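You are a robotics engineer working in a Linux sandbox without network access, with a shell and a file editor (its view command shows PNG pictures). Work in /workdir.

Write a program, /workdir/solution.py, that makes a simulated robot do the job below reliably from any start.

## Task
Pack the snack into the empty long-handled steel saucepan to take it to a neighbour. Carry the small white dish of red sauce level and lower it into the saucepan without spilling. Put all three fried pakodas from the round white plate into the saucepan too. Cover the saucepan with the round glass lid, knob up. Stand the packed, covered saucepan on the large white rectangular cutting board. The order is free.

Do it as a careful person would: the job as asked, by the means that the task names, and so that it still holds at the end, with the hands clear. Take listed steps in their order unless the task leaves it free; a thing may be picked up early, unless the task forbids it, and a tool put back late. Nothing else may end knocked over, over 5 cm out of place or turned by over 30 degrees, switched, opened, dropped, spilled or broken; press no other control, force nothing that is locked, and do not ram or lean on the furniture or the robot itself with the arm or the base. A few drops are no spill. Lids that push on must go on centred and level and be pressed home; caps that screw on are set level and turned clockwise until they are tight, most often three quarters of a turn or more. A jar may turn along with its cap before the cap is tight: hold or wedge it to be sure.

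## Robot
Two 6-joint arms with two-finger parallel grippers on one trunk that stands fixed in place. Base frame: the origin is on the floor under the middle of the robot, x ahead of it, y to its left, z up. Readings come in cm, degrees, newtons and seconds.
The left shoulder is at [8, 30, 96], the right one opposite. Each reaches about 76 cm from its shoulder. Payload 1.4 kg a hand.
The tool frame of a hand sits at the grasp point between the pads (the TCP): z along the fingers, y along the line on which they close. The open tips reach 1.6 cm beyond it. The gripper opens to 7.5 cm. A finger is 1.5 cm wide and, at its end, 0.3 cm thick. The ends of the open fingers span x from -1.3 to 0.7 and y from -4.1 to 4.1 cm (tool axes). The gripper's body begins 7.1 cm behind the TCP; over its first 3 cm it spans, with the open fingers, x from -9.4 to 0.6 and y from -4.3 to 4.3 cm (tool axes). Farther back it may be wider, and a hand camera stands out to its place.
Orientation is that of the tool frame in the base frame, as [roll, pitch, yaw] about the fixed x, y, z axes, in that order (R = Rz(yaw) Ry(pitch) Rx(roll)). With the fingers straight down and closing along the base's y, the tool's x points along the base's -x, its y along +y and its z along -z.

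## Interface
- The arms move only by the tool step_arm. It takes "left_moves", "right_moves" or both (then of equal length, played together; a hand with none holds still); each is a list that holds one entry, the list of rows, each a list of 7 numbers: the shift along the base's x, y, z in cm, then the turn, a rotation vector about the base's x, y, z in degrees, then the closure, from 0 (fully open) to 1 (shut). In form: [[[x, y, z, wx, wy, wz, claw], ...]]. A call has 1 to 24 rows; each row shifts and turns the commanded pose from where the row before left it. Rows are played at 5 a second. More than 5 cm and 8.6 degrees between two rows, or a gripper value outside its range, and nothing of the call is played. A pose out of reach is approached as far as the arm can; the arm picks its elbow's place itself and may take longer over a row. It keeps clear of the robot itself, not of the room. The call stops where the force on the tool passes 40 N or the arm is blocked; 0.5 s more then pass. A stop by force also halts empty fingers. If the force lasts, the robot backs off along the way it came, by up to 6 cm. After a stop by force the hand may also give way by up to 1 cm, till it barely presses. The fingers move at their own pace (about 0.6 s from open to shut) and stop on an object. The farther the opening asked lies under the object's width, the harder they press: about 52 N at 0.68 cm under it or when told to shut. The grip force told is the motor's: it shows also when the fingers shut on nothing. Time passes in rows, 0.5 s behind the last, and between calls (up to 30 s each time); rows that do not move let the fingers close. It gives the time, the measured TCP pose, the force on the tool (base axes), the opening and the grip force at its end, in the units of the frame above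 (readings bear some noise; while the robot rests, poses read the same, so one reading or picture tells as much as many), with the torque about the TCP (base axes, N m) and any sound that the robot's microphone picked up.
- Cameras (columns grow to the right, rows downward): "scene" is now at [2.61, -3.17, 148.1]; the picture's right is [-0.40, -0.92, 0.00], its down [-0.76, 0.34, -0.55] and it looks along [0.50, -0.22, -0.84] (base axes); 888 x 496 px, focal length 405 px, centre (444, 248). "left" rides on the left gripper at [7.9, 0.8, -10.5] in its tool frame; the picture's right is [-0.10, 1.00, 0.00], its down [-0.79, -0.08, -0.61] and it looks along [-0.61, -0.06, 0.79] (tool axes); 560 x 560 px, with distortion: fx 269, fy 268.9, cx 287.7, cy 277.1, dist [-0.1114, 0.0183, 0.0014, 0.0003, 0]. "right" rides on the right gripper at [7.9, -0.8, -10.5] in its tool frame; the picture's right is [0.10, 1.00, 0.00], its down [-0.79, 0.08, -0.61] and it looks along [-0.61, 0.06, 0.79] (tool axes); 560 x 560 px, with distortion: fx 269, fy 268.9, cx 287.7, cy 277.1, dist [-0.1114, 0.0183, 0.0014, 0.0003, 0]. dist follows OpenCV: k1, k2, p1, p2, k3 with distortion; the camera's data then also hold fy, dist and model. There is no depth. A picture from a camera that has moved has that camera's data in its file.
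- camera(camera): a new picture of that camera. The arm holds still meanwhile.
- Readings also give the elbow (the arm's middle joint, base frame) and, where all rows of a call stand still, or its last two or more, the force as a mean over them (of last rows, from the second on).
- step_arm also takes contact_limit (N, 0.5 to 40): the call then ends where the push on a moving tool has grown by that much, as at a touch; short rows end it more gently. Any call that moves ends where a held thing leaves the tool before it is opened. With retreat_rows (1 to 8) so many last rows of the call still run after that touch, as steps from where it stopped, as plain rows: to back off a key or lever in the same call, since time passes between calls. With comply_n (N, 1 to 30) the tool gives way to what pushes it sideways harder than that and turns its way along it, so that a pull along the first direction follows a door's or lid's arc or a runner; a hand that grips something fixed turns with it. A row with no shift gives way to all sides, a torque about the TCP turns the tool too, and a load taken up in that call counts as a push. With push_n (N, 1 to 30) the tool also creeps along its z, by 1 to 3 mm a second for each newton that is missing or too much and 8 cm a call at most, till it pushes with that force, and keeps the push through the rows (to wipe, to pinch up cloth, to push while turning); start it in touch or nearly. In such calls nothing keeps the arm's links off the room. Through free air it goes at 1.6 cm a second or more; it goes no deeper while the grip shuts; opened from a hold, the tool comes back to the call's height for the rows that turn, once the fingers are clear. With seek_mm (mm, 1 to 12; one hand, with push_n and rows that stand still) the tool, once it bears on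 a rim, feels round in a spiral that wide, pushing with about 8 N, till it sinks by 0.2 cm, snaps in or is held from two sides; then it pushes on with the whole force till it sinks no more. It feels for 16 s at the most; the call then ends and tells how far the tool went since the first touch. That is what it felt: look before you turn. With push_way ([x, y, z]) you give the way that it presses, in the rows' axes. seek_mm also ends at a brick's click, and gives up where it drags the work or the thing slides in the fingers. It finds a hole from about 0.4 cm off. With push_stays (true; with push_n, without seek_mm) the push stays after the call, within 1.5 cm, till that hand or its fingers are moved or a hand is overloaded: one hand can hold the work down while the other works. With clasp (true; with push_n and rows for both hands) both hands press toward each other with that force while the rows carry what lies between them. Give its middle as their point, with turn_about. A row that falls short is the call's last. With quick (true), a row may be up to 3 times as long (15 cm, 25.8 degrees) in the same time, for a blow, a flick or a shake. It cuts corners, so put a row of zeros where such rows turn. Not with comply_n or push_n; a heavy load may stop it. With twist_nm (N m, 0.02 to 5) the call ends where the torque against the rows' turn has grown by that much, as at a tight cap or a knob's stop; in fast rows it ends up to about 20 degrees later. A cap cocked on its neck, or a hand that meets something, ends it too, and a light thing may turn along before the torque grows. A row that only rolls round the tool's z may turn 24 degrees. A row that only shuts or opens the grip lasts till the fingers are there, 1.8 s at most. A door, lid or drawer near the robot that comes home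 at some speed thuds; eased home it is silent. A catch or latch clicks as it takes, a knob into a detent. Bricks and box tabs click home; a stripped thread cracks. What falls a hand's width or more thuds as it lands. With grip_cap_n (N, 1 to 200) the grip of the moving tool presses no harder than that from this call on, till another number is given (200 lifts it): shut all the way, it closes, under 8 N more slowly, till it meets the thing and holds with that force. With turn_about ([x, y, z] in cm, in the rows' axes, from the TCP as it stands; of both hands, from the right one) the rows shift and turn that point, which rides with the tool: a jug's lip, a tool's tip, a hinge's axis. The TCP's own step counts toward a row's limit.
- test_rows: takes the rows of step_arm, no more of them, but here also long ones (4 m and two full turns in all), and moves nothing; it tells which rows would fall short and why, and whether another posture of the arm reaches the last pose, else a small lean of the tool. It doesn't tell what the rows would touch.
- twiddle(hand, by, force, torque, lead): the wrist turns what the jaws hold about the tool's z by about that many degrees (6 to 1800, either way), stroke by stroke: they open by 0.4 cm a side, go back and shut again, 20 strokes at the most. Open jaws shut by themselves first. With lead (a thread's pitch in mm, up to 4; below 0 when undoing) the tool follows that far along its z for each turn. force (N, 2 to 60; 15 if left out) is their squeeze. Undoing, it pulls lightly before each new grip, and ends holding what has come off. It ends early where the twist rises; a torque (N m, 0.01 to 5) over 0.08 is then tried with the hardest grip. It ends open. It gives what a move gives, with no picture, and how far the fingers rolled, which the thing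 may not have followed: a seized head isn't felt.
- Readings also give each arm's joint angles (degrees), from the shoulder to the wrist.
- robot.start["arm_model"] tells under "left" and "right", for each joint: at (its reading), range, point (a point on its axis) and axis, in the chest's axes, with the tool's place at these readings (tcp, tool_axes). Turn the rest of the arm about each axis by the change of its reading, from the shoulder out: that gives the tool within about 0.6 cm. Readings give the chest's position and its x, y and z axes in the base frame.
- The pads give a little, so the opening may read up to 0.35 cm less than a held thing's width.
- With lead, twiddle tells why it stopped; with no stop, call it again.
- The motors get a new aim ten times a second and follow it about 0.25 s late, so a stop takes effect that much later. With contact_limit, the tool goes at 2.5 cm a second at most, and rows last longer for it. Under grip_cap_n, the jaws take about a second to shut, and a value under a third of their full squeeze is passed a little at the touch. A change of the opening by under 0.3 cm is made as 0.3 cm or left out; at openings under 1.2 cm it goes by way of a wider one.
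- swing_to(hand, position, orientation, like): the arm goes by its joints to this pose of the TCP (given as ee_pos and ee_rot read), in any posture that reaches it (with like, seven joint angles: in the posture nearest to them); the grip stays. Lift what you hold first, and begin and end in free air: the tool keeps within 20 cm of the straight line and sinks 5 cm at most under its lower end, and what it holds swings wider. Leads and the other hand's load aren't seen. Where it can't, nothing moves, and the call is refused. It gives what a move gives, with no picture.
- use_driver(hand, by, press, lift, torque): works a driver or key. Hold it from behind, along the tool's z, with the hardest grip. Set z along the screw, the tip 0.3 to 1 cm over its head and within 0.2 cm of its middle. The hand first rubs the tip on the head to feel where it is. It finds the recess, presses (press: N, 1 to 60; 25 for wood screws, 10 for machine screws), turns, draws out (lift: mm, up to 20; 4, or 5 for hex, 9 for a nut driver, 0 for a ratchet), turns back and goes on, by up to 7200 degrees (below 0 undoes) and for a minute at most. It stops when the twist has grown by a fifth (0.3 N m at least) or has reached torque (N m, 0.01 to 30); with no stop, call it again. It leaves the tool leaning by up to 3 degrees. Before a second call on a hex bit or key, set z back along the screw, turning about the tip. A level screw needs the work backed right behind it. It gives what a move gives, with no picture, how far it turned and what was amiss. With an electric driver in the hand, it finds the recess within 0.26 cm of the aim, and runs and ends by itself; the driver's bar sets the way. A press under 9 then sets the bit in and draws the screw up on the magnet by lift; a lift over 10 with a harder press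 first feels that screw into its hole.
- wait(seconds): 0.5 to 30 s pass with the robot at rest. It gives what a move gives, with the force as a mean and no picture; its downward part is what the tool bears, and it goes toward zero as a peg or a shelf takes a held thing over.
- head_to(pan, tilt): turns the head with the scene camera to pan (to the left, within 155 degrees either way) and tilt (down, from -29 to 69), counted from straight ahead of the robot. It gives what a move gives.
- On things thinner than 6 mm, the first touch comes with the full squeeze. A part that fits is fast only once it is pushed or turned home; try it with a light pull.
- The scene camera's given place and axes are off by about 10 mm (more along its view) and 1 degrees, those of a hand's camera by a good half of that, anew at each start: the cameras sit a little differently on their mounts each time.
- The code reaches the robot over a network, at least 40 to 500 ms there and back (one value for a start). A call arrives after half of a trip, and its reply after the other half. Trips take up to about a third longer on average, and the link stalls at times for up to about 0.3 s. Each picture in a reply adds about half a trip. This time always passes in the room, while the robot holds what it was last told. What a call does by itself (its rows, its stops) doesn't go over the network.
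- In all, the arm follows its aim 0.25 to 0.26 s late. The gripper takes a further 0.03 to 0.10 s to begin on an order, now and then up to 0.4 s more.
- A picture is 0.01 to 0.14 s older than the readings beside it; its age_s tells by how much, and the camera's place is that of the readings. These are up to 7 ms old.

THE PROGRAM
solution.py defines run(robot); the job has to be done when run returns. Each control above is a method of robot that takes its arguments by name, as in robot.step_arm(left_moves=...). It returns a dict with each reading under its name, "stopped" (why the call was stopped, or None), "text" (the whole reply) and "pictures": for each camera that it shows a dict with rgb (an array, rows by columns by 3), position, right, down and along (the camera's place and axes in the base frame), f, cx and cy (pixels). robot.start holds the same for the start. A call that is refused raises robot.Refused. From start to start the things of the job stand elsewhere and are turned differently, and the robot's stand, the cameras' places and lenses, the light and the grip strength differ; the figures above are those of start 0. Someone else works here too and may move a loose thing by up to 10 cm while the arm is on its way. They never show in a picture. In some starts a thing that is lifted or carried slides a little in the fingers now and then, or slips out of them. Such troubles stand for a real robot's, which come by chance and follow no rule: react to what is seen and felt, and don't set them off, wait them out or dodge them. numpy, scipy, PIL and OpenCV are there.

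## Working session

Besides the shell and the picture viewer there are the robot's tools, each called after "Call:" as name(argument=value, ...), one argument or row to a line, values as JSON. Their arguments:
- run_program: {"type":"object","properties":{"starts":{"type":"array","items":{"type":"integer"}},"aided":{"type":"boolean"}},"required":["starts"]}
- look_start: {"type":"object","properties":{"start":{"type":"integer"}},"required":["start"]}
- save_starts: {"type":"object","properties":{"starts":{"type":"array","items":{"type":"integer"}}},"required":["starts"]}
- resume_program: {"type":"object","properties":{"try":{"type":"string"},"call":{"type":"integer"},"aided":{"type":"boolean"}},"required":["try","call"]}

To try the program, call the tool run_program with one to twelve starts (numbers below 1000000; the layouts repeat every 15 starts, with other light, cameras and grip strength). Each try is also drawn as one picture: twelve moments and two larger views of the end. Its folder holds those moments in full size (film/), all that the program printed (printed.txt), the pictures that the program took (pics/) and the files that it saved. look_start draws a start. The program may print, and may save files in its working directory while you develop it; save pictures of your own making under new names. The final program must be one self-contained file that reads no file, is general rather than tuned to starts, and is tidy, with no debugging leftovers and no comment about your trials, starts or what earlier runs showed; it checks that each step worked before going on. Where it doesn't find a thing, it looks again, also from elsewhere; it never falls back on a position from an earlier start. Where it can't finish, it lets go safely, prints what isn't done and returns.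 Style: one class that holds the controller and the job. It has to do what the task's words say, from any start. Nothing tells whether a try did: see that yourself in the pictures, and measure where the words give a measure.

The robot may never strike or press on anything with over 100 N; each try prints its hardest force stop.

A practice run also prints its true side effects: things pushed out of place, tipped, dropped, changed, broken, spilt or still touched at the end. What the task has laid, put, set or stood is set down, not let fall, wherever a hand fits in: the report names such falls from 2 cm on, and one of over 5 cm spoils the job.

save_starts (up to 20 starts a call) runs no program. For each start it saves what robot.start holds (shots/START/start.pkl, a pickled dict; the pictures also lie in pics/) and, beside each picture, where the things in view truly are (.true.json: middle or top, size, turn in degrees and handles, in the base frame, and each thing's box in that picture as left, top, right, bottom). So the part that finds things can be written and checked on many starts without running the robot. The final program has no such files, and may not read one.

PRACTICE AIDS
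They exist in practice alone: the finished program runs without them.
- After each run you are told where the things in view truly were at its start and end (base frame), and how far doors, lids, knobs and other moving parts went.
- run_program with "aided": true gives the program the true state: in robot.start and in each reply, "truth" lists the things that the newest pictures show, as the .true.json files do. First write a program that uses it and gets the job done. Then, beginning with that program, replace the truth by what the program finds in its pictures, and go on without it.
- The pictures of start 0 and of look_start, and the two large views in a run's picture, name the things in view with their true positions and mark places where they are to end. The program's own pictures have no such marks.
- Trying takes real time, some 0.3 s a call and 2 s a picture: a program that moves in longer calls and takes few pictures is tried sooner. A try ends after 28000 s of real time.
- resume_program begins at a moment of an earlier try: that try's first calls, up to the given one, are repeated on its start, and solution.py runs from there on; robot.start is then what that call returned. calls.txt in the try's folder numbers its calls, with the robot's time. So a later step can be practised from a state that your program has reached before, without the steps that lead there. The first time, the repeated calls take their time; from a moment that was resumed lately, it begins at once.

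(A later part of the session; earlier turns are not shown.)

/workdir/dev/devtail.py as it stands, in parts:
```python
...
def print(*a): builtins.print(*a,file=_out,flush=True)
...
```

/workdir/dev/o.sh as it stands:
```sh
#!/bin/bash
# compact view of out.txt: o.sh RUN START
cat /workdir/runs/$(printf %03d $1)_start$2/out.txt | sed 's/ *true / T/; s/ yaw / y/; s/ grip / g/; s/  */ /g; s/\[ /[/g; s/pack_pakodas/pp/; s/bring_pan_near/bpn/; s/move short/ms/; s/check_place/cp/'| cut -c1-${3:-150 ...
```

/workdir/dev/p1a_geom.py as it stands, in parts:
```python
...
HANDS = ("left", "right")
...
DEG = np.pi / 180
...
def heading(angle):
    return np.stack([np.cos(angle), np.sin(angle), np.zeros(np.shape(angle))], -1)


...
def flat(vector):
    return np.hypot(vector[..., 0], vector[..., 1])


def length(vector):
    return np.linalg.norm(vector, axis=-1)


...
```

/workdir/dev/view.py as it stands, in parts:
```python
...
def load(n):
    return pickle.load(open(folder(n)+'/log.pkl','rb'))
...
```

```bash
cd /workdir/dev; cat e12.py; echo ------; cat e11.py; echo -----; cat off.py | head -50; cat t_bl3.py; ./o.sh 25 41 | grep -n "" | sed -n '/== take pan right/,+22p' | tail -60
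```

```text
def main(b):
    pass
def run(robot):
    def rp(r): return np.array(r['right_ee_pos'],float),Rotation.from_euler('xyz',r['right_ee_rot'],degrees=True).as_matrix()
    r=robot.start;p0,R0=rp(r);aim=[p0.copy(),R0.copy()]
    def step(rows,tag=''):
        nonlocal r
        r=robot.step_arm(right_moves=[[[*map(float,x),1.0] for x in rows]])
        for x in rows: aim[0]=aim[0]+x[:3];aim[1]=turn(x[3:6]*DEG)@aim[1]
        p,R=rp(r);T={t['name']:t for t in r.get('truth') or []}.get('saucepan')
        print(tag,r['time_s'],'pos',p-p0,'rot',turn_between(R0,R)/DEG,'lag',aim[0]-p,round(length(aim[0]-p),1),round(length(turn_between(R,aim[1]))/DEG,1),'F',r['right_contact_force'],'gap',r['right_finger_gap'],T and (T['centre'],T['tilt']),(r['stopped'] or '')[:50])
        if r['stopped']:
            for k in range(2):
                r=robot.wait(seconds=1);p,R=rp(r);print('    wait',p-p0,turn_between(R0,R)/DEG)
            aim[:]=p,R
    for k in range(16):
        p,R=rp(r)
        rot=np.clip(turn_between(R,R0)/DEG,-1.5,1.5);xy=np.clip((p0-p)[:2],-.4,.4)
        step([np.r_[xy,1.0*(p[2]-p0[2]<5),rot],np.zeros(6)],f'up{k}')
        if r.get('stopped'): break
    for k in range(3): step([np.zeros(6)]*4,'still')
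    step([np.r_[0.5,-0.5,0,0,0,0]]*6+[np.zeros(6)],'side')
    step([np.r_[0,0,1,0,0,0]]*5+[np.zeros(6)],'up5')
    step([np.r_[0,0,2,0,0,0]]*3,'up6fast')
------
def main(b):
    rng=np.random.default_rng(int(abs(b.reading['left_ee_pos'][0])*1000))
    b.prepare();b.survey();h='left'
    for roll in (-60,60): b.look_at(h,'plate',roll=roll*DEG)
    b.see_loose(b.look_at(h,'plate'))
    grip=GRIPS['pakoda']
    for k in range(24):
        try:
            if k%8==0: b.loose=b.loose[1:]+b.loose[:1]
            PAKODA_IN_HAND[0]=(0.03,-0.45,-0.85)[k%3]
            b.claw[h]=1-grip.gap/7.5
            G=b.grasps(h,'pakoda');i=(G.scores+rng.gumbel(size=len(G.scores))*0.5-3*np.arccos(-G.rots[:,2,2])).argmax()
            p,R=G.positions[i],G.rots[i]
            b.travel(h,p+3.5*UP,R);b.move(h,p+3.5*UP,R,within=0.45)
            was=b.loose[0];place=b.find(b.picture(h),'pakoda')
            if place is None or flat(place-was)>1.5:
                b.see_loose(b.look_at(h,'plate'));continue
            p=p+place-was
            b.move(h,p,R,pace=0.9,within=0.25)
            c0,t0=b.true('pakoda',place);b.set_gap(h,0,3);g0=b.gap(h);f0=b.reading[h+'_grasp_force'];c1,t1=b.true('pakoda',c0)
            up=[np.r_[0,0,0.6,0,0,0]]*4;shake=[np.r_[s,0,0,0,0,0] for s in (1,-1,-1,1,1,-1,-1,1)]+[np.zeros(6)]*4
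            st=b.play({h:up+shake});g1=b.gap(h);c2,t2=b.true('pakoda',c1);pic=len(b.spy.log);b.picture(h)
            print(f"TRIAL x {PAKODA_IN_HAND[0]} size {t0['size'][0]} ang {wrap(2*(bearing(R[:,1])-t0['yaw']*DEG))/2/DEG:.0f} t0 {t0['tilt']} tool {np.arccos(-R[2,2])/DEG:.0f} g0 {g0:.2f} F {f0} g1 {g1:.2f} st {int(bool(st))} moved {' '.join(f'{x:.2f}' for x in (c1-c0)@R)} dyaw {t1['yaw']-t0['yaw']:.0f} tilt {t1['tilt']} {t2['tilt']} pic {pic}")
            b.move(h,p+0.15*UP,R,pace=0.9,within=0.5);b.set_gap(h,max(g1+1,4));b.move(h,p+3.5*UP,R,within=1)
            b.loose[0]=at_height(place+b.true('pakoda',c2)[0]-c0,place[2])
        except Setback as e:
            print('Setback',e);b.see_loose(b.look_at(h,'plate'))
-----
import view as V,glob,os,sys,pickle
_src=''.join(open(f'/workdir/dev/{f}').read() for f in sorted(os.listdir('/workdir/dev')) if f[0]=='p' and f[1].isdigit() and f.endswith('.py'))
exec(_src)
np.set_printoptions(precision=2,suppress=True,linewidth=200)
class Fake:
    def camera(s,camera): return {'pictures':{camera:s.pic}}
def at(D,i):
    r=Fake();r.start=D['start'];b=SnackPacker(r);b.mount=D['mount'];e=D['log'][i]
    b.reading=e['read'];n=len(e['state']);b.state[:n]=e['state'];b.cov[:n,:n]=e['cov'];b.base.update(e['base']);r.pic=e['pic']
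    for k,v in e.get('extra',{}).items(): setattr(b,k,v)
    return b,b.picture(e['cam'])
def truth(D,i,n): return [t for t in D['log'][i]['truth'] or [] if t['name']==n]
def draw(v,curves,S=1,im=None):
    im=cv2.resize(v.rgb,None,fx=S,fy=S,interpolation=cv2.INTER_CUBIC) if im is None else im
    for c,col in zip(curves,[(0,255,0),(255,0,255),(0,255,255),(255,255,0)]*9):
        for p in c: cv2.circle(im,tuple(int(x) for x in np.clip((p+.5)*S,-999,9999)),1,col,-1)
    return im if v.camera=='scene' else np.ascontiguousarray(im[::-1,::-1])
def rect(c,s,z):
    P=np.array([[-1,-1],[1,-1],[1,1],[-1,1],[-1,-1]])*np.array(s)/2+c
    return np.vstack([np.c_[np.linspace(a,b,40)[3:-3],np.full(34,z)] for a,b in zip(P,P[1:])])
def true_pose(b,v,T,spans=(25,20,12,8,5,3,3)):
    h=v.camera;c=np.array(T['dip dish'][:2]+[89.95])
    B=rect(T['plastic board'][:2],[26,38],88.1);B[68:,2]=87.1
    shapes=[circle(9.96,144)+(T['side plate'][:2]+[88.9]),B,c+silhouette('dish',v.position-c)]
    x=np.zeros(6)
    def px(x,s): return to_pixels(v,(s-v.position-x[:3])@(v.axes@turn(x[3:]).T).T)
    for span in spans:
        obs=[]
        for s in shapes:
            p=px(x,s);n,o,cl,_=find_edges(v,p,span);obs.append((p+n*o[:,None],n,cl))
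        f=least_squares(lambda x:np.r_[np.concatenate([(((px(x,s)-t)*n).sum(1))[cl] for s,(t,n,cl) in zip(shapes,obs)]),x/[1,1,1,.05,.05,.05]],x,loss='cauchy',f_scale=span/5);x=f.x
    m=b.mount[h];axes=v.axes@turn(x[3:]).T;tool=axes.T@m.axes;tcp=v.position+x[:3]-tool@m.position
    return tcp,tool,np.median(np.abs(f.fun)),[px(x,s) for s in shapes]
exec(open('off.py').read())
np.set_printoptions(precision=1,suppress=True,linewidth=200)
for d in sorted(sum([glob.glob(f'../runs/{int(r):03d}_start*') for r in sys.argv[1].split(',')],[])):
    D=pickle.load(open(d+'/log.pkl','rb'));r=Fake();r.start=D['start'];b=SnackPacker(r);h='right'
    aim=b.read_pose(h);out=[];last=D['start']
    for m in D['moves']:
        R=m['read'];b.reading=R
        if h+'_moves' in m['kw']:
            rows=np.array(m['kw'][h+'_moves'][0])
            for row in rows: aim=aim[0]+row[:3],turn(row[3:6]*DEG)@aim[1]
            p,Q=b.read_pose(h)
            if rows[-1,6]==1 and .4<R['right_finger_gap']<1.4:
                q=b.exact_joints(h);qa,miss=inverse(b.arm[h],*aim,q)
                T={t['name']:t for t in R.get('truth') or []}.get('saucepan')
                out.append(f"  {m['call']} n{len(rows)} lag {length(aim[0]-p):.1f} {aim[0]-p} rot {length(turn_between(Q,aim[1]))/DEG:.0f} dq {(qa-q)/DEG} q {q/DEG} M {R['right_moment']} "+(f"t{T['tilt']} z{T['foot_top_z'][0]}" if T else '')+(' BLOCK' if R['stopped'] else ''))
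        if R['stopped']: aim=b.read_pose(h)
    print(d);print('\n'.join(out[int(sys.argv[2]):int(sys.argv[3]) or None]))
221: STOP 228 stopped in row 11 (right hand): the arm was blocked; the commanded pose is now the measured one
222: STOP 229 stopped in row 12 (right hand): the arm was blocked; the commanded pose is now the measured one
223:[229 396.4s] ms 3.75 rot 5.9 right [38.5 11.76 94.44] gap 0.77 g51.0 F [0.7, 1.1, -3.9]
224: pan T[46.17 5.6 92.3 ] y-37.0 tilt 3 [86.9, 97.7] 
225:Setback: the pan doesn't come up
226: STOP 232 stopped in row 8 (right hand): the arm was blocked; the commanded pose is now the measured one
227: STOP 233 stopped in row 10 (right hand): the arm was blocked; the commanded pose is now the measured one
228:[233 408.1s] ms 3.52 rot 7.0 right [37.47 11.35 95.26] gap 0.75 g51.2 F [-0.9, 0.4, -3.6]
229: pan T[45.3 5.56 91.9 ] y-35.0 tilt 2 [86.3, 97.4] 
230:[236 412.6s] landed 0.73 [-0.16 0.15 0.73] right [39.35 12.18 94.77] gap 0.76 g51.2 F [-2.7, -1.6, 0.3]
231: pan T[47.09 6.08 92.1 ] y-36.0 tilt 1 [86.9, 97.2] 
232:[237 414.0s] gap (3.3600000000000003,) right [40.19 12.26 95.4 ] gap 3.35 g0.1 F [-2.03, -2.24, -1.49]
233: let go pan T[47.19 6.08 91.9 ] y-36.0 tilt 0 [87.0, 96.7] err [-1.72 0.36]
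234: pic 55 [241 422.2s] scene recover/survey
241:== take pan right
242: pic 56 [243 429.8s] right stand_on_board/take/grasp/look_at
243: seen pan T[47.19 6.08 91.9 ] y-36.0 tilt 0 [87.0, 96.7] err [-1.35 1.08]
244:[245 435.4s] ms 0.15 rot 0.2 right [39.74 12.82 99.63] gap 3.96 g0.0 F [0.3, 0.3, 1.3]
245: pic 57 [246 435.4s] right stand_on_board/take/grasp/cp
246: seen pan T[47.19 6.08 91.9 ] y-36.0 tilt 0 [87.0, 96.7] err [-1.65 1.21]
247:[247 438.0s] ms 0.15 rot 0.3 right [39.35 13.09 94.07] gap 3.96 g0.1 F [0.8, -0.8, 2.0]
248:[248 439.6s] gap (0, 60) right [39.44 13.07 94.08] gap 0.72 g50.5 F [0.77, -0.83, 2.01]
249: pic 58 [249 439.6s] right stand_on_board/take/lift
250: STOP 253 stopped in row 11 (right hand): the arm was blocked; the commanded pose is now the measured one
251: STOP 254 stopped in row 12 (right hand): the arm was blocked; the commanded pose is now the measured one
252:[254 453.2s] ms 3.49 rot 7.2 right [38.03 12.58 94.88] gap 0.72 g50.7 F [-1.0, 0.4, -3.3]
253: pan T[45.56 6.4 92.1 ] y-32.0 tilt 4 [86.2, 98.0] 
254:Setback: the pan doesn't come up
255: STOP 257 stopped in row 8 (right hand): the arm was blocked; the commanded pose is now the measured one
256: STOP 258 stopped in row 10 (right hand): the arm was blocked; the commanded pose is now the measured one
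257:[258 464.9s] ms 4.18 rot 8.0 right [37.05 12.14 94.69] gap 0.7 g50.6 F [-0.3, 0.2, -2.8]
258: pan T[44.74 6.02 91.9 ] y-33.0 tilt 2 [86.3, 97.5] 
259:[260 467.7s] landed 0.42 [-0.24 -0.09 0.42] right [39.14 12.86 94.49] gap 0.69 g51.2 F [-0.1, 3.1, 2.1]
260: pan T[46.84 6.82 92.9 ] y-33.0 tilt 5 [86.6, 99.2] 
261:[261 469.1s] gap (3.29,) right [40.7 13.72 95.96] gap 3.29 g0.1 F [1.91, 4.1, 1.06]
262: let go pan T[47.12 6.94 91.9 ] y-34.0 tilt 0 [87.0, 96.7] err [-1.84 0.27]
263: pic 59 [265 477.1s] scene recover/survey
270:== take pan right
271: pic 60 [267 485.1s] right stand_on_board/take/grasp/look_at
272: seen pan T[47.12 6.94 91.9 ] y-34.0 tilt 0 [87.0, 96.7] err [-1.4 1.01]
273:[271 492.9s] ms 0.40 rot 0.2 right [39.55 13.51 99.35] gap 3.99 g0.1 F [1.7, 0.2, -0.9]
274: pic 61 [272 492.9s] right stand_on_board/take/grasp/cp
275: seen pan T[47.12 6.94 91.9 ] y-34.0 tilt 0 [87.0, 96.7] err [-1.41 1.05]
276:[275 497.6s] ms 0.22 rot 0.2 right [39.42 13.61 94.02] gap 3.99 g0.0 F [-1.2, -0.7, 1.0]
277:[276 499.0s] gap (0, 60) right [39.41 13.62 93.97] gap 0.72 g51.5 F [-1.69, -2.88, 2.02]
278: pic 62 [277 499.0s] right stand_on_board/take/lift
279:[281 509.6s] ms 1.76 rot 2.2 right [39.28 13.55 96.27] gap 0.72 g51.1 F [5.0, 7.1, -5.8]
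280: pan T[46.64 7.02 93.9 ] y-33.0 tilt 3 [88.5, 99.3] 
281: pic 63 [282 509.6s] right stand_on_board/take/lift
282: pic 64 [283 509.6s] scene stand_on_board/take/lift
283:== set_down pan ('board',)
284: STOP 287 stopped in row 11 (right hand): the arm was blocked; the commanded pose is now the measured one
285: STOP 288 stopped in row 14 (right hand): the arm was blocked; the commanded pose is now the measured one
286:[288 530.0s] ms 3.61 rot 7.0 right [65.42 -13.05 95.55] gap 0.72 g50.7 F [-0.1, 0.5, -3.2]
287: pan T[68.52 -21.02 93.1 ] y-66.0 tilt 4 [86.8, 99.4] 
288: pic 65 [289 530.0s] right stand_on_board/set_down/cp
289: seen board T[72. -15.1 87.5] y-90.0 tilt 0 [87.0, 88.1] err [-0.07 -0.51]
290:[291 533.8s] landed -0.14 [-0.01 0.09 -0.14] right [66.55 -13.47 94.8 ] gap 0.7 g50.9 F [7.9, 2.6, 3.3]
291: pan T[69.79 -21.48 93.4 ] y-65.0 tilt 2 [88.0, 98.8] 
292:[292 535.2s] gap (3.3,) right [68.44 -13.53 96.57] gap 3.3 g0.0 F [8.14, 2.88, 0.38]
```

```bash
cd /workdir/dev; ./o.sh 25 41 | sed -n '208,222p'; ./o.sh 25 41 | sed -n '290,305p'; grep -n "" ../runs/025_start41/calls.txt | sed -n '218,228p' | cut -c1-200; ./o.sh 23 $(ls ../runs | grep 023_start | head -1 | sed 's/.*start//') | sed -n '/== take pan right/,+26p' | cut -c1-130
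```

```text
 pic 51 [211 357.4s] left pack_dish/look_into_pan
 seen pan T[47.04 5.34 91.9 ] y-40.0 tilt 0 [87.0, 96.7] err [-0.2 -0.5]
 pakodas 2 [48.19 7.22 88.59] err [0.09 -0.78] [46.15 10.16 88.59] err [0.15 -1.04]
 seen dish T[46.2 2.2 89. ] y-147.0 tilt 0 [87.5, 90.5] err [-0.17 -0.65]
== take pan right
 pic 52 [214 368.7s] right stand_on_board/take/grasp/look_at
 seen pan T[47.04 5.34 91.9 ] y-40.0 tilt 0 [87.0, 96.7] err [-1.25 1.15]
[217 374.9s] ms 0.38 rot 0.2 right [39.69 12.18 99.32] gap 3.96 g0.0 F [0.9, 3.3, 2.2]
 pic 53 [218 374.9s] right stand_on_board/take/grasp/cp
 seen pan T[47.04 5.34 91.9 ] y-40.0 tilt 0 [87.0, 96.7] err [-1.42 0.99]
[222 380.7s] ms 0.17 rot 0.3 right [39.53 11.92 94.04] gap 3.96 g0.0 F [-2.4, -2.9, -1.5]
[223 382.1s] gap (0, 60) right [39.32 12.13 94. ] gap 0.77 g50.9 F [-1.38, -2.54, -0.04]
 pic 54 [224 382.1s] right stand_on_board/take/lift
 STOP 228 stopped in row 11 (right hand): the arm was blocked; the commanded pose is now the measured one
 STOP 229 stopped in row 12 (right hand): the arm was blocked; the commanded pose is now the measured one
[291 533.8s] landed -0.14 [-0.01 0.09 -0.14] right [66.55 -13.47 94.8 ] gap 0.7 g50.9 F [7.9, 2.6, 3.3]
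 pan T[69.79 -21.48 93.4 ] y-65.0 tilt 2 [88.0, 98.8] 
[292 535.2s] gap (3.3,) right [68.44 -13.53 96.57] gap 3.3 g0.0 F [8.14, 2.88, 0.38]
 let go pan T[70.02 -21.42 93. ] y-66.0 tilt 0 [88.1, 97.8] err [-1.18 -0.11]
 pic 66 [295 538.8s] right stand_on_board/look_at
 seen pan T[70.02 -21.42 93. ] y-66.0 tilt 0 [88.1, 97.8] err [-1.23 0.04]
 pic 67 [297 541.9s] right cover
 seen pan T[70.02 -21.42 93. ] y-66.0 tilt 0 [88.1, 97.8] err [-1.17 0.18]
== take lid right
 pic 68 [299 544.9s] right cover/take/grasp/look_at
 seen lid T[48.5 -41.4 89.9] y2.0 tilt 0 [87.0, 92.8] err [-0.99 -0.72]
[301 548.4s] ms 0.38 rot 0.4 right [47.26 -41.85 95. ] gap 7.0 g0.0 F [-0.5, 0.4, 0.0]
 pic 69 [302 548.4s] scene cover/take/grasp/cp
 seen lid T[48.5 -41.4 89.9] y2.0 tilt 0 [87.0, 92.8] err [-0.78 -0.54]
[303 550.6s] ms 0.15 rot 0.2 right [47.45 -41.82 92.46] gap 7.0 g0.1 F [0.4, -0.8, 2.4]
[304 552.0s] gap (0, 60) right [47.46 -41.82 92.39] gap 3.98 g51.3 F [-0.84, -0.64, 2.45]
218:218 375.0 s camera
219:219 377.4 s step_arm
220:220 378.7 s step_arm
221:221 379.7 s step_arm
222:222 380.7 s step_arm
223:223 382.1 s step_arm
224:224 382.1 s camera
225:225 384.4 s step_arm
226:226 386.9 s step_arm
227:227 389.5 s step_arm
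228:228 392.8 s step_arm
== take pan right
 pic 16 [33 61.6s] right pp/bpn/take/grasp/look_at
 seen pan T[44.72 -8.27 91.9 ] y-168.0 tilt 0 [87.0, 96.7] err [-0.26 0.12]
[36 66.6s] ms 0.33 rot 0.2 right [49.24 -15.16 99.36] gap 3.98 g0.0 F [4.7, 1.3, 0.4]
 pic 17 [37 66.6s] right pp/bpn/take/grasp/cp
 seen pan T[44.72 -8.27 91.9 ] y-168.0 tilt 0 [87.0, 96.7] err [-0.22 -0.07]
[39 71.0s] ms 0.07 rot 0.6 right [49.33 -15.14 93.97] gap 3.98 g0.1 F [1.1, 1.5, 2.8]
[40 72.5s] gap (0, 60) right [49.34 -15.19 93.92] gap 0.76 g59.2 F [-2.53, 0.19, 1.96]
 pic 18 [41 72.5s] right pp/bpn/take/lift
[43 77.2s] ms 1.15 rot 2.5 right [49.29 -15.66 96.91] gap 0.76 g58.8 F [1.3, 0.8, -5.2]
 pan T[45.1 -8.8 95.3] y-171.0 tilt 3 [89.5, 101.2] 
 pic 19 [44 77.2s] right pp/bpn/take/lift
 pic 20 [45 77.2s] scene pp/bpn/take/lift
== set_down pan ()
[47 81.8s] ms 0.20 rot 0.1 right [50.34 -9.1 98.08] gap 0.77 g59.9 F [-4.2, -1.6, -6.2]
 pan T[45.24 -3.17 96.3 ] y-163.0 tilt 2 [90.8, 101.8] 
[50 87.8s] landed -0.05 [0.04 -0.13 -0.05] right [50.21 -9.25 93.94] gap 0.77 g59.1 F [-6.2, -2.1, 1.0]
 pan T[44.99 -3.24 92.1 ] y-162.0 tilt 1 [86.9, 97.2] 
[51 89.8s] gap (3.37,) right [50.21 -9.22 93.99] gap 3.37 g0.0 F [0.07, 0.67, 0.43]
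 let go pan T[44.95 -3.3 91.9 ] y-161.0 tilt 0 [87.0, 96.7] err [-0.56 0.11]
 pic 21 [55 101.6s] left pp/look_into_pan
 seen pan T[44.95 -3.3 91.9 ] y-161.0 tilt 0 [87.0, 96.7] err [-0.2 -0.15]
 pakodas 0
== take pakoda left
 pic 22 [57 108.8s] left pp/take/grasp/look_at
 pakodas 1 [48.96 20.39 88.84] err [-0.04 0.09]
[59 112.5s] ms 0.32 rot 0.6 left [49.19 20.49 93.04] gap 5.4 g0.2 F [2.0, 0.1, 1.5]
== take pan right
 pic 50 [186 355.4s] right stand_on_board/take/grasp/look_at
 seen pan T[44.7 -3.06 91.9 ] y-160.0 tilt 0 [87.0, 96.7] err [-0.12 -0.34]
[189 362.1s] ms 0.35 rot 0.5 right [49.97 -9.99 99.36] gap 3.97 g0.1 F [2.6, 0.9, 0.0]
 pic 51 [190 362.1s] right stand_on_board/take/grasp/cp
 seen pan T[44.7 -3.06 91.9 ] y-160.0 tilt 0 [87.0, 96.7] err [-0.03 -0.52]
[192 367.2s] ms 0.14 rot 0.4 right [50.14 -10.05 94.12] gap 3.97 g0.0 F [0.1, 0.4, 1.7]
[193 368.8s] gap (0, 60) right [50.2 -10.08 93.92] gap 0.78 g59.3 F [-1.74, 0.29, 1.63]
 pic 52 [194 368.8s] right stand_on_board/take/lift
[197 375.4s] ms 0.64 rot 1.3 right [50.19 -10.16 97.52] gap 0.78 g59.0 F [1.3, 1.2, -9.8]
 pan T[44.99 -3.54 95.8 ] y-162.0 tilt 3 [90.0, 101.6] 
 pic 53 [198 375.4s] right stand_on_board/take/lift
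 pic 54 [199 375.4s] scene stand_on_board/take/lift
== set_down pan ('board',)
[202 384.8s] ms 0.37 rot 2.0 right [64.42 -38.18 98.8 ] gap 0.78 g58.8 F [-9.2, -0.1, -9.9]
 pan T[69.16 -30.6 96.6 ] y125.0 tilt 1 [91.3, 101.9] 
 pic 55 [203 384.8s] right stand_on_board/set_down/cp
 seen board T[72. -30.1 87.5] y-90.0 tilt 0 [87.0, 88.1] err [-0.14 -0.96]
[205 390.8s] landed 0.04 [0.16 -0.05 0.04] right [64.57 -38.14 95.2 ] gap 0.78 g58.8 F [7.3, 0.9, 2.7]
 pan T[69.31 -30.14 93.3 ] y128.0 tilt 3 [88.0, 98.6] 
 ! 206 right hand out of reach, approached as far as the arm can: row 1 (row 1: the arm can't take that pose from this posture; sh
[206 392.8s] gap (3.38,) right [64.64 -37.95 95.3 ] gap 3.38 g0.0 F [-2.45, 0.24, -0.88]
 let go pan T[69.31 -29.94 93. ] y128.0 tilt 0 [88.1, 97.8] err [-0.4 -1.05]
 pic 56 [209 398.2s] right stand_on_board/look_at
 seen pan T[69.31 -29.94 93. ] y128.0 tilt 0 [88.1, 97.8] err [-0.46 -0.65]
 pic 57 [211 401.5s] right cover
 seen pan T[69.31 -29.94 93. ] y128.0 tilt 0 [88.1, 97.8] err [-0.22 -0.71]
```

```bash
cd /workdir/dev; cat > t_dist.py <<'E'
exec(open('off.py').read())
np.set_printoptions(precision=1,suppress=True,linewidth=200)
for d in sorted(sum([glob.glob(f'../runs/{int(r):03d}_start*') for r in sys.argv[1].split(',')],[])):
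    try: D=pickle.load(open(d+'/log.pkl','rb'))
    except Exception: continue
    last={};out=[]
    tags={e['call']:e['tag'] for e in D['log']}
    for m in D['moves']:
        R=m['read']
        for t in R.get('truth') or []:
            n=t['name']
            if n not in('saucepan','dip dish','side plate','saucepan lid','plastic board'): continue
            c=np.array(t['centre'])
            if n=='saucepan': c=c-8.3*heading(t['yaw']*DEG)
            near=min(length(np.array(R[h+'_ee_pos'])-c) for h in HANDS)
            grip=max(R[h+'_grasp_force'] for h in HANDS)>30
            if n in last and flat(c-last[n][0])>2.5 and abs(c[2]-last[n][0][2])<.4 and not(grip and near<13) and not last[n][2]:
                tag=[tags[k] for k in tags if k>=m['call']][:1]
                out.append(f"{n}@{last[n][1]}-{m['call']} {flat(c-last[n][0]):.0f}cm {tag and tag[0][:45]}")
            last[n]=c,m['call'],grip and near<13
    print(d[8:],out)
E
python t_dist.py 21,22,23,25 2>&1 | cut -c1-260; grep -B3 "blocked" ../runs/02[1235]_start*/out.txt | grep -E "take/lift|set_down" | sed 's/.*out.txt-//; s/pic [0-9]* \[[^]]*\]//' | sort | uniq -c
```

```text
021_start18 []
021_start26 []
021_start28 []
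021_start29 []
021_start30 ['plastic board@218-221 3cm stand_on_board/set_down/check_place']
021_start31 []
021_start32 []
021_start34 []
021_start35 []
021_start36 []
021_start38 []
021_start42 []
022_start0 []
022_start1 []
022_start12 []
022_start4 []
022_start5 []
022_start7 []
023_start12 []
023_start14 []
023_start17 []
023_start20 []
023_start23 []
023_start26 []
023_start27 []
023_start30 []
023_start33 []
023_start39 []
023_start41 ['dip dish@265-266 3cm []']
023_start7 []
025_start26 []
025_start41 ['dip dish@258-259 3cm recover/survey']
025_start47 []
025_start54 []
025_start56 []
025_start57 []
     14    right stand_on_board/take/lift
      7    scene stand_on_board/take/lift
      7 == set_down pan ('board',)
      3 == set_down pan ()
```

```bash
cd /workdir/dev; ./o.sh 21 30 | awk '/^\[21[0-9]|^\[22[0-5]|board/' | tail -14; ls ../runs/021_start30; sed -i 's/>2.5 and abs/>1.5 and abs/; s/if n not in(.*continue/if n=="pakoda": continue/' t_dist.py; python t_dist.py 13,14,15,16,17,18,19,20,21,22,23,25 | grep -v "\[\]$" | cut -c1-250; grep -h Setback ../runs/02[1235]_start*/out.txt | cut -c1-70 | sort | uniq -c
```

```text
 pic 54 [214 413.1s] right stand_on_board/take/lift
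[218 421.1s] ms 1.12 rot 1.7 right [41.34 7.55 97.31] gap 0.53 g52.1 F [2.6, 1.7, -7.3]
 pic 55 [219 421.1s] right stand_on_board/take/lift
 pic 56 [220 421.1s] scene stand_on_board/take/lift
== set_down pan ('board',)
[223 432.0s] ms 0.38 rot 2.5 right [61.84 -24.34 98.67] gap 0.53 g52.0 F [8.9, -0.4, -1.5]
 pic 57 [224 432.0s] right stand_on_board/set_down/cp
 NOT SEEN board T[75. -26.4 87.5] y-97.0 tilt 0 [87.0, 88.1] err [-3.53 1.69]
 pic 58 [225 432.0s] scene stand_on_board/set_down/cp
 seen board T[75. -26.4 87.5] y-97.0 tilt 0 [87.0, 88.1] err [-0.5 0.41]
 pic 59 [228 437.5s] right stand_on_board/set_down/cp
 seen board T[75. -26.4 87.5] y-97.0 tilt 0 [87.0, 88.1] err [-0.5 0.41]
 pic 60 [234 450.2s] right stand_on_board/look_at
 pic 61 [236 453.7s] right stand_on_board/look_at
calls.txt
film
film.png
log.pkl
out.txt
pics
printed.txt
solution.py
      1 Setback: a pakoda is missing
     11 Setback: the dish doesn't show in the saucepan
      3 Setback: the dish met something on its way down
      3 Setback: the dish slipped out of the fingers
     12 Setback: the fingers missed the pakoda
      2 Setback: the lid slipped out of the fingers
      4 Setback: the pakoda isn't where it was
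     18 Setback: the pakoda slipped out of the fingers
      4 Setback: the pan doesn't come up
     10 Setback: the right hand was stopped on its way: stopped in row 11 (rig
     14 Setback: the right hand was stopped on its way: stopped in row 12 (rig
      2 Setback: the right hand was stopped on its way: stopped in row 13 (rig
      1 Setback: the right hand was stopped on its way: stopped in row 14 (rig
      1 Setback: the right hand was stopped on its way: stopped in row 15 (rig
      1 Setback: the right hand was stopped on its way: stopped in row 18 (rig
      1 Setback: the saucepan isn't where it was
      1 Setback: the saucepan slid in the fingersTraceback (most recent call last):
  File "/workdir/dev/t_dist.py", line 13, in <module>
    c=np.array(t['centre'])
               ~^^^^^^^^^^
KeyError: 'centre'
```

```bash
cd /workdir/dev; sed -i 's/if n=="pakoda": continue/if n=="pakoda" or "centre" not in t: continue/' t_dist.py; python t_dist.py 10,11,12,13,14,15,16,17,18,19,20,21,22,23,25 | grep -v "\[\]$" | cut -c1-250; grep -c "" ../runs/021_start30/printed.txt; cat ../runs/021_start30/printed.txt | head; ./o.sh 21 30 | grep -E "board" | head -8
```

```text
0
 seen board T[72. -25.1 87.5] y-90.0 tilt 0 [87.0, 88.1] (old) err [-0.86 1.13]
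 seen board T[72. -25.1 87.5] y-90.0 tilt 0 [87.0, 88.1] (old) err [-0.41 0.23]
 seen board T[72. -25.1 87.5] y-90.0 tilt 0 [87.0, 88.1] (old) err [-0.58 0.34]
 seen board T[72. -25.1 87.5] y-90.0 tilt 0 [87.0, 88.1] (old) err [-0.57 0.3 ]
 pic 52 [206 400.5s] right stand_on_board/take/look_at
 pic 53 [210 407.0s] right stand_on_board/take/cp
 pic 54 [214 413.1s] right stand_on_board/take/lift
 pic 55 [219 421.1s] right stand_on_board/take/liftTraceback (most recent call last):
  File "/workdir/dev/t_dist.py", line 8, in <module>
    for m in D['moves']:
             ~^^^^^^^^^
KeyError: 'moves'
```

```bash
cd /workdir/dev; sed -i "s/for m in D\['moves'\]:/for m in D.get('moves',[]):/" t_dist.py; python t_dist.py 10,11,12,13,14,15,16,17,18,19,20,21,22,23,25 | grep -v "\[\]$" | cut -c1-250; python - <<'E'
import pickle,glob,numpy as np
# disturbances by the truth beside the pictures
for d in sorted(glob.glob('/workdir/runs/02[1235]_start*')):
    D=pickle.load(open(d+'/log.pkl','rb'));last={};out=[]
    for i,e in enumerate(D['log']):
        for t in e['truth'] or []:
            n=t['name']
            if n=='pakoda' or 'centre' not in t: continue
            c=np.array(t['centre'])
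            if n in last and np.hypot(*(c-last[n][0])[:2])>1.5 and abs(c[2]-last[n][0][2])<.3 and 'lift' not in last[n][2] and 'set_down' not in last[n][2]:
                out.append(f"{n} pic{last[n][1]}-{i} {np.hypot(*(c-last[n][0])[:2]):.0f}cm {e['tag'][:50]}")
            last[n]=c,i,e['tag']
    if out: print(d[14:],out)
E
```

```text
011_start4 ['egg@192-192 4cm stand_on_board/set_down/check_place', 'egg@192-193 4cm stand_on_board/set_down/check_place', 'egg@193-193 4cm stand_on_board/set_down/check_place', 'egg@193-194 4cm stand_on_board/set_down/check_place', 'egg@194-194 4cm s
013_start0 ['egg@44-44 4cm take/look_at', 'egg@44-46 4cm take/look_at', 'egg@46-46 4cm take/look_at', 'egg@46-48 4cm take/look_at', 'egg@48-48 4cm take/look_at', 'egg@48-50 4cm take/look_at', 'egg@50-50 4cm take/look_at', 'egg@50-71 4cm []', 'egg@71-
013_start1 ['side plate@157-158 2cm ']
013_start13 ['side plate@55-57 2cm ', 'side plate@59-60 2cm ']
014_start0 ['egg@184-184 4cm attempt/stand_on_board/set_down/check_place', 'egg@184-185 4cm attempt/stand_on_board/set_down/check_place', 'egg@185-185 4cm attempt/stand_on_board/set_down/check_place', 'egg@185-186 4cm attempt/stand_on_board/set_down/
014_start16 ['egg@225-225 4cm attempt/stand_on_board/set_down/check_place', 'egg@225-226 4cm attempt/stand_on_board/set_down/check_place', 'egg@226-226 4cm attempt/stand_on_board/set_down/check_place', 'egg@226-227 4cm attempt/stand_on_board/set_down
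014_start18 ['dip dish@182-183 2cm attempt/recover/survey', 'saucepan@182-183 3cm attempt/recover/survey', 'egg@200-200 4cm attempt/stand_on_board/set_down/check_place', 'egg@200-201 4cm attempt/stand_on_board/set_down/check_place', 'egg@201-201 4cm 
014_start19 ['egg@204-204 4cm attempt/stand_on_board/set_down/check_place', 'egg@204-205 4cm attempt/stand_on_board/set_down/check_place', 'egg@205-205 4cm attempt/stand_on_board/set_down/check_place', 'egg@205-206 4cm attempt/stand_on_board/set_down
014_start2 ['egg@165-165 4cm attempt/stand_on_board/set_down/check_place', 'egg@165-166 4cm attempt/stand_on_board/set_down/check_place', 'egg@166-166 4cm attempt/stand_on_board/set_down/check_place', 'egg@166-167 4cm attempt/stand_on_board/set_down/
014_start21 ['egg@168-168 4cm attempt/stand_on_board/set_down/check_place', 'egg@168-169 4cm attempt/stand_on_board/set_down/check_place', 'egg@169-169 4cm attempt/stand_on_board/set_down/check_place', 'egg@169-170 4cm attempt/stand_on_board/set_down
014_start22 ['egg@198-198 4cm attempt/stand_on_board/set_down/check_place', 'egg@198-199 4cm attempt/stand_on_board/set_down/check_place', 'egg@199-199 4cm attempt/stand_on_board/set_down/check_place', 'egg@199-200 4cm attempt/stand_on_board/set_down
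014_start24 ['egg@183-183 4cm attempt/stand_on_board/set_down/check_place', 'egg@183-184 4cm attempt/stand_on_board/set_down/check_place', 'egg@184-184 4cm attempt/stand_on_board/set_down/check_place', 'egg@184-185 4cm attempt/stand_on_board/set_down
014_start25 ['egg@214-214 4cm attempt/stand_on_board/set_down/check_place', 'egg@214-215 4cm attempt/stand_on_board/set_down/check_place', 'egg@215-215 4cm attempt/stand_on_board/set_down/check_place', 'egg@215-216 4cm attempt/stand_on_board/set_down
014_start26 ['egg@179-179 4cm attempt/stand_on_board/set_down/check_place', 'egg@179-180 4cm attempt/stand_on_board/set_down/check_place', 'egg@180-180 4cm attempt/stand_on_board/set_down/check_place', 'egg@180-181 4cm attempt/stand_on_board/set_down
021_start18 ['egg@195-195 4cm stand_on_board/set_down/check_place', 'egg@195-196 4cm stand_on_board/set_down/check_place', 'egg@196-196 4cm stand_on_board/set_down/check_place', 'egg@196-197 4cm stand_on_board/set_down/check_place', 'egg@197-197 4cm 
021_start26 ['dip dish@266-268 2cm recover/survey', 'egg@303-303 4cm stand_on_board/set_down/check_place', 'egg@303-304 4cm stand_on_board/set_down/check_place', 'egg@304-304 4cm stand_on_board/set_down/check_place', 'egg@304-305 4cm stand_on_board/s
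021_start28 ['lump of batter@199-199 7cm stand_on_board/set_down/check_place', 'lump of batter@199-200 7cm stand_on_board/set_down/check_place', 'lump of batter@200-200 7cm stand_on_board/set_down/check_place', 'egg@200-200 4cm stand_on_board/set_dow
021_start29 ['egg@183-183 4cm stand_on_board/set_down/check_place', 'egg@183-184 4cm stand_on_board/set_down/check_place', 'egg@184-184 4cm stand_on_board/set_down/check_place', 'egg@184-185 4cm stand_on_board/set_down/check_place', 'egg@185-185 4cm 
021_start30 ['plastic board@218-221 3cm stand_on_board/set_down/check_place', 'egg@221-221 4cm stand_on_board/set_down/check_place', 'egg@221-222 4cm stand_on_board/set_down/check_place', 'egg@222-222 4cm stand_on_board/set_down/check_place', 'egg@22
021_start31 ['egg@226-226 4cm stand_on_board/set_down/check_place', 'egg@226-227 4cm stand_on_board/set_down/check_place', 'egg@227-227 4cm stand_on_board/set_down/check_place', 'egg@227-228 4cm stand_on_board/set_down/check_place', 'egg@228-228 4cm 
021_start32 ['egg@221-221 4cm stand_on_board/set_down/check_place', 'egg@221-222 4cm stand_on_board/set_down/check_place', 'egg@222-222 4cm stand_on_board/set_down/check_place', 'egg@222-223 4cm stand_on_board/set_down/check_place', 'egg@223-223 4cm 
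021_start34 ['egg@181-181 4cm stand_on_board/set_down/check_place', 'egg@181-182 4cm stand_on_board/set_down/check_place', 'egg@182-182 4cm stand_on_board/set_down/check_place', 'egg@182-183 4cm stand_on_board/set_down/check_place', 'egg@183-183 4cm 
021_start35 ['egg@225-225 4cm stand_on_board/set_down/check_place', 'egg@225-226 4cm stand_on_board/set_down/check_place', 'egg@226-226 4cm stand_on_board/set_down/check_place', 'egg@226-227 4cm stand_on_board/set_down/check_place', 'egg@227-227 4cm 
021_start36 ['egg@215-215 4cm stand_on_board/set_down/check_place', 'egg@215-216 4cm stand_on_board/set_down/check_place', 'egg@216-216 4cm stand_on_board/set_down/check_place', 'egg@216-217 4cm stand_on_board/set_down/check_place', 'egg@217-217 4cm 
021_start38 ['egg@241-241 4cm stand_on_board/set_down/check_place', 'egg@241-242 4cm stand_on_board/set_down/check_place', 'egg@242-242 4cm stand_on_board/set_down/check_place', 'egg@242-243 4cm stand_on_board/set_down/check_place', 'egg@243-243 4cm 
021_start42 ['egg@197-197 4cm stand_on_board/set_down/check_place', 'egg@197-198 4cm stand_on_board/set_down/check_place', 'egg@198-198 4cm stand_on_board/set_down/check_place', 'egg@198-199 4cm stand_on_board/set_down/check_place', 'egg@199-199 4cm 
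022_start4 ['side plate@256-257 2cm ']
023_start12 ['egg@200-200 4cm stand_on_board/set_down/check_place', 'egg@200-201 4cm stand_on_board/set_down/check_place', 'egg@201-201 4cm stand_on_board/set_down/check_place', 'egg@201-202 4cm stand_on_board/set_down/check_place', 'egg@202-202 4cm 
023_start14 ['egg@195-195 4cm stand_on_board/set_down/check_place', 'egg@195-196 4cm stand_on_board/set_down/check_place', 'egg@196-196 4cm stand_on_board/set_down/check_place', 'lump of batter@197-197 7cm stand_on_board/set_down/check_place', 'egg@1
023_start17 ['egg@225-225 4cm stand_on_board/set_down/check_place', 'egg@225-226 4cm stand_on_board/set_down/check_place', 'egg@226-226 4cm stand_on_board/set_down/check_place', 'egg@226-227 4cm stand_on_board/set_down/check_place', 'egg@227-227 4cm 
023_start20 ['egg@205-205 4cm stand_on_board/set_down/check_place', 'egg@205-206 4cm stand_on_board/set_down/check_place', 'egg@206-206 4cm stand_on_board/set_down/check_place', 'egg@206-207 4cm stand_on_board/set_down/check_place', 'egg@207-207 4cm 
023_start23 ['egg@197-197 4cm stand_on_board/set_down/check_place', 'egg@197-198 4cm stand_on_board/set_down/check_place', 'egg@198-198 4cm stand_on_board/set_down/check_place', 'egg@198-199 4cm stand_on_board/set_down/check_place', 'egg@199-199 4cm 
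023_start26 ['egg@180-180 4cm []', 'egg@180-181 4cm []', 'egg@181-181 4cm []', 'egg@181-182 4cm []', 'egg@182-182 4cm []', 'egg@182-183 4cm []', 'egg@183-183 4cm []']
023_start27 ['egg@234-234 4cm stand_on_board/set_down/check_place', 'egg@234-235 4cm stand_on_board/set_down/check_place', 'egg@235-235 4cm stand_on_board/set_down/check_place', 'egg@235-236 4cm stand_on_board/set_down/check_place', 'egg@236-236 4cm 
023_start30 ['egg@169-169 4cm stand_on_board/set_down/check_place', 'egg@169-170 4cm stand_on_board/set_down/check_place', 'egg@170-170 4cm stand_on_board/set_down/check_place', 'egg@170-171 4cm stand_on_board/set_down/check_place', 'egg@171-171 4cm 
023_start33 ['egg@230-230 4cm stand_on_board/set_down/check_place', 'egg@230-231 4cm stand_on_board/set_down/check_place', 'egg@231-231 4cm stand_on_board/set_down/check_place', 'egg@231-232 4cm stand_on_board/set_down/check_place', 'egg@232-232 4cm 
023_start39 ['egg@189-189 4cm stand_on_board/set_down/check_place', 'egg@189-190 4cm stand_on_board/set_down/check_place', 'egg@190-190 4cm stand_on_board/set_down/check_place', 'egg@190-191 4cm stand_on_board/set_down/check_place', 'egg@191-191 4cm 
023_start41 ['egg@261-261 4cm []', 'egg@261-262 4cm []', 'egg@262-262 4cm []', 'egg@262-263 4cm []', 'egg@263-263 4cm []', 'egg@263-264 4cm []', 'dip dish@265-266 3cm []']
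023_start7 ['egg@277-277 4cm stand_on_board/set_down/check_place', 'egg@277-278 4cm stand_on_board/set_down/check_place', 'egg@278-278 4cm stand_on_board/set_down/check_place', 'egg@278-279 4cm stand_on_board/set_down/check_place', 'egg@279-279 4cm s
025_start41 ['dip dish@233-234 2cm recover/survey', 'dip dish@258-259 3cm recover/survey', 'egg@285-285 4cm stand_on_board/set_down/check_place', 'egg@285-286 4cm stand_on_board/set_down/check_place', 'egg@286-286 4cm stand_on_board/set_down/check_pl
025_start47 ['egg@191-191 4cm stand_on_board/set_down/check_place', 'egg@191-192 4cm stand_on_board/set_down/check_place', 'egg@192-192 4cm stand_on_board/set_down/check_place', 'egg@192-193 4cm stand_on_board/set_down/check_place', 'egg@193-193 4cm 
025_start54 ['egg@210-210 4cm stand_on_board/set_down/check_place', 'egg@210-211 4cm stand_on_board/set_down/check_place', 'egg@211-211 4cm stand_on_board/set_down/check_place', 'egg@211-212 4cm stand_on_board/set_down/check_place', 'egg@212-212 4cm 
025_start56 ['egg@249-249 4cm stand_on_board/set_down/check_place', 'egg@249-250 4cm stand_on_board/set_down/check_place', 'egg@250-250 4cm stand_on_board/set_down/check_place', 'egg@250-251 4cm stand_on_board/set_down/check_place', 'egg@251-251 4cm 
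025_start57 ['egg@229-229 4cm stand_on_board/set_down/check_place', 'egg@229-230 4cm stand_on_board/set_down/check_place', 'egg@230-230 4cm stand_on_board/set_down/check_place', 'egg@230-231 4cm stand_on_board/set_down/check_place', 'egg@231-231 4cm 
021_start18 ['egg pic53-53 4cm cover', 'egg pic53-58 4cm cover/set_down/check_place', 'egg pic59-59 4cm cover/look_at']
021_start26 ['egg pic73-73 4cm cover', 'egg pic73-78 4cm cover/set_down/check_place']
021_start28 ['egg pic58-58 4cm cover', 'lump of batter pic58-58 7cm cover', 'lump of batter pic58-63 7cm cover/set_down/check_place', 'egg pic58-63 4cm cover/set_down/check_place']
021_start29 ['egg pic54-54 4cm cover', 'egg pic54-60 4cm cover', 'egg pic60-60 4cm cover', 'egg pic60-65 4cm cover/set_down/check_place']
021_start30 ['egg pic62-62 4cm cover', 'egg pic62-67 4cm cover/set_down/check_place']
021_start31 ['egg pic62-62 4cm cover', 'egg pic62-67 4cm cover/set_down/check_place']
021_start32 ['egg pic60-60 4cm cover', 'egg pic60-65 4cm cover/set_down/check_place']
021_start34 ['egg pic51-51 4cm cover', 'lump of batter pic51-51 7cm cover', 'lump of batter pic51-56 7cm cover/set_down/check_place', 'egg pic51-56 4cm cover/set_down/check_place']
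021_start35 ['egg pic56-56 4cm cover', 'egg pic56-61 4cm cover/set_down/check_place']
021_start36 ['egg pic55-55 4cm stand_on_board/look_at', 'egg pic55-56 4cm cover', 'egg pic56-56 4cm cover', 'egg pic56-61 4cm cover/set_down/check_place']
021_start38 ['egg pic63-63 4cm stand_on_board/look_at', 'egg pic63-64 4cm cover', 'egg pic64-64 4cm cover', 'egg pic64-69 4cm cover/set_down/check_place', 'egg pic70-70 4cm cover/look_at']
021_start42 ['egg pic56-56 4cm cover', 'egg pic56-61 4cm cover/set_down/check_place']
022_start12 ['side plate pic41-42 2cm ']
022_start4 ['side plate pic49-50 2cm ']
023_start12 ['egg pic57-57 4cm cover', 'egg pic57-62 4cm cover/set_down/check_place']
023_start14 ['egg pic60-60 4cm cover', 'egg pic60-65 4cm cover/set_down/check_place']
023_start17 ['egg pic55-55 4cm cover', 'egg pic55-60 4cm cover/set_down/check_place']
023_start20 ['egg pic54-54 4cm cover', 'egg pic54-59 4cm cover/set_down/check_place']
023_start23 ['egg pic52-52 4cm cover', 'egg pic52-57 4cm cover/set_down/check_place']
023_start27 ['egg pic61-61 4cm cover', 'egg pic61-66 4cm cover', 'egg pic66-66 4cm cover', 'egg pic66-71 4cm cover/set_down/check_place']
023_start30 ['egg pic47-47 4cm stand_on_board/look_at', 'egg pic47-48 4cm cover', 'egg pic48-48 4cm cover', 'egg pic48-53 4cm cover/set_down/check_place', 'egg pic54-54 4cm cover/look_at']
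023_start33 ['egg pic58-58 4cm cover', 'egg pic58-63 4cm cover/set_down/check_place']
023_start39 ['egg pic51-51 4cm stand_on_board/look_at', 'egg pic51-52 4cm cover', 'egg pic52-52 4cm cover', 'egg pic52-57 4cm cover/set_down/check_place', 'egg pic58-58 4cm cover/look_at', 'egg pic58-59 4cm cover/take/grasp/look_at', 'egg pic59-59 4cm cover/take/grasp/look_at', 'egg pic59-60 4cm cover/take/grasp/check_place', 'egg pic60-60 4cm cover/take/grasp/check_place', 'egg pic60-61 4cm cover/take/lift', 'egg pic63-63 4cm cover/look_at']
023_start7 ['egg pic73-73 4cm stand_on_board/look_at', 'egg pic73-74 4cm cover', 'egg pic74-74 4cm cover', 'egg pic74-79 4cm cover/set_down/check_place', 'egg pic80-80 4cm cover/look_at']
025_start41 ['egg pic67-67 4cm cover', 'egg pic67-72 4cm cover/set_down/check_place']
025_start47 ['egg pic49-49 4cm cover', 'egg pic49-54 4cm cover/set_down/check_place']
025_start54 ['egg pic54-54 4cm cover', 'egg pic54-59 4cm cover/set_down/check_place']
025_start56 ['egg pic69-69 4cm cover', 'egg pic69-74 4cm cover/set_down/check_place', 'egg pic79-79 4cm cover/take/grasp/check_place', 'egg pic79-80 4cm cover/take/lift']
025_start57 ['egg pic60-60 4cm cover', 'egg pic60-65 4cm cover/set_down/check_place']
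```

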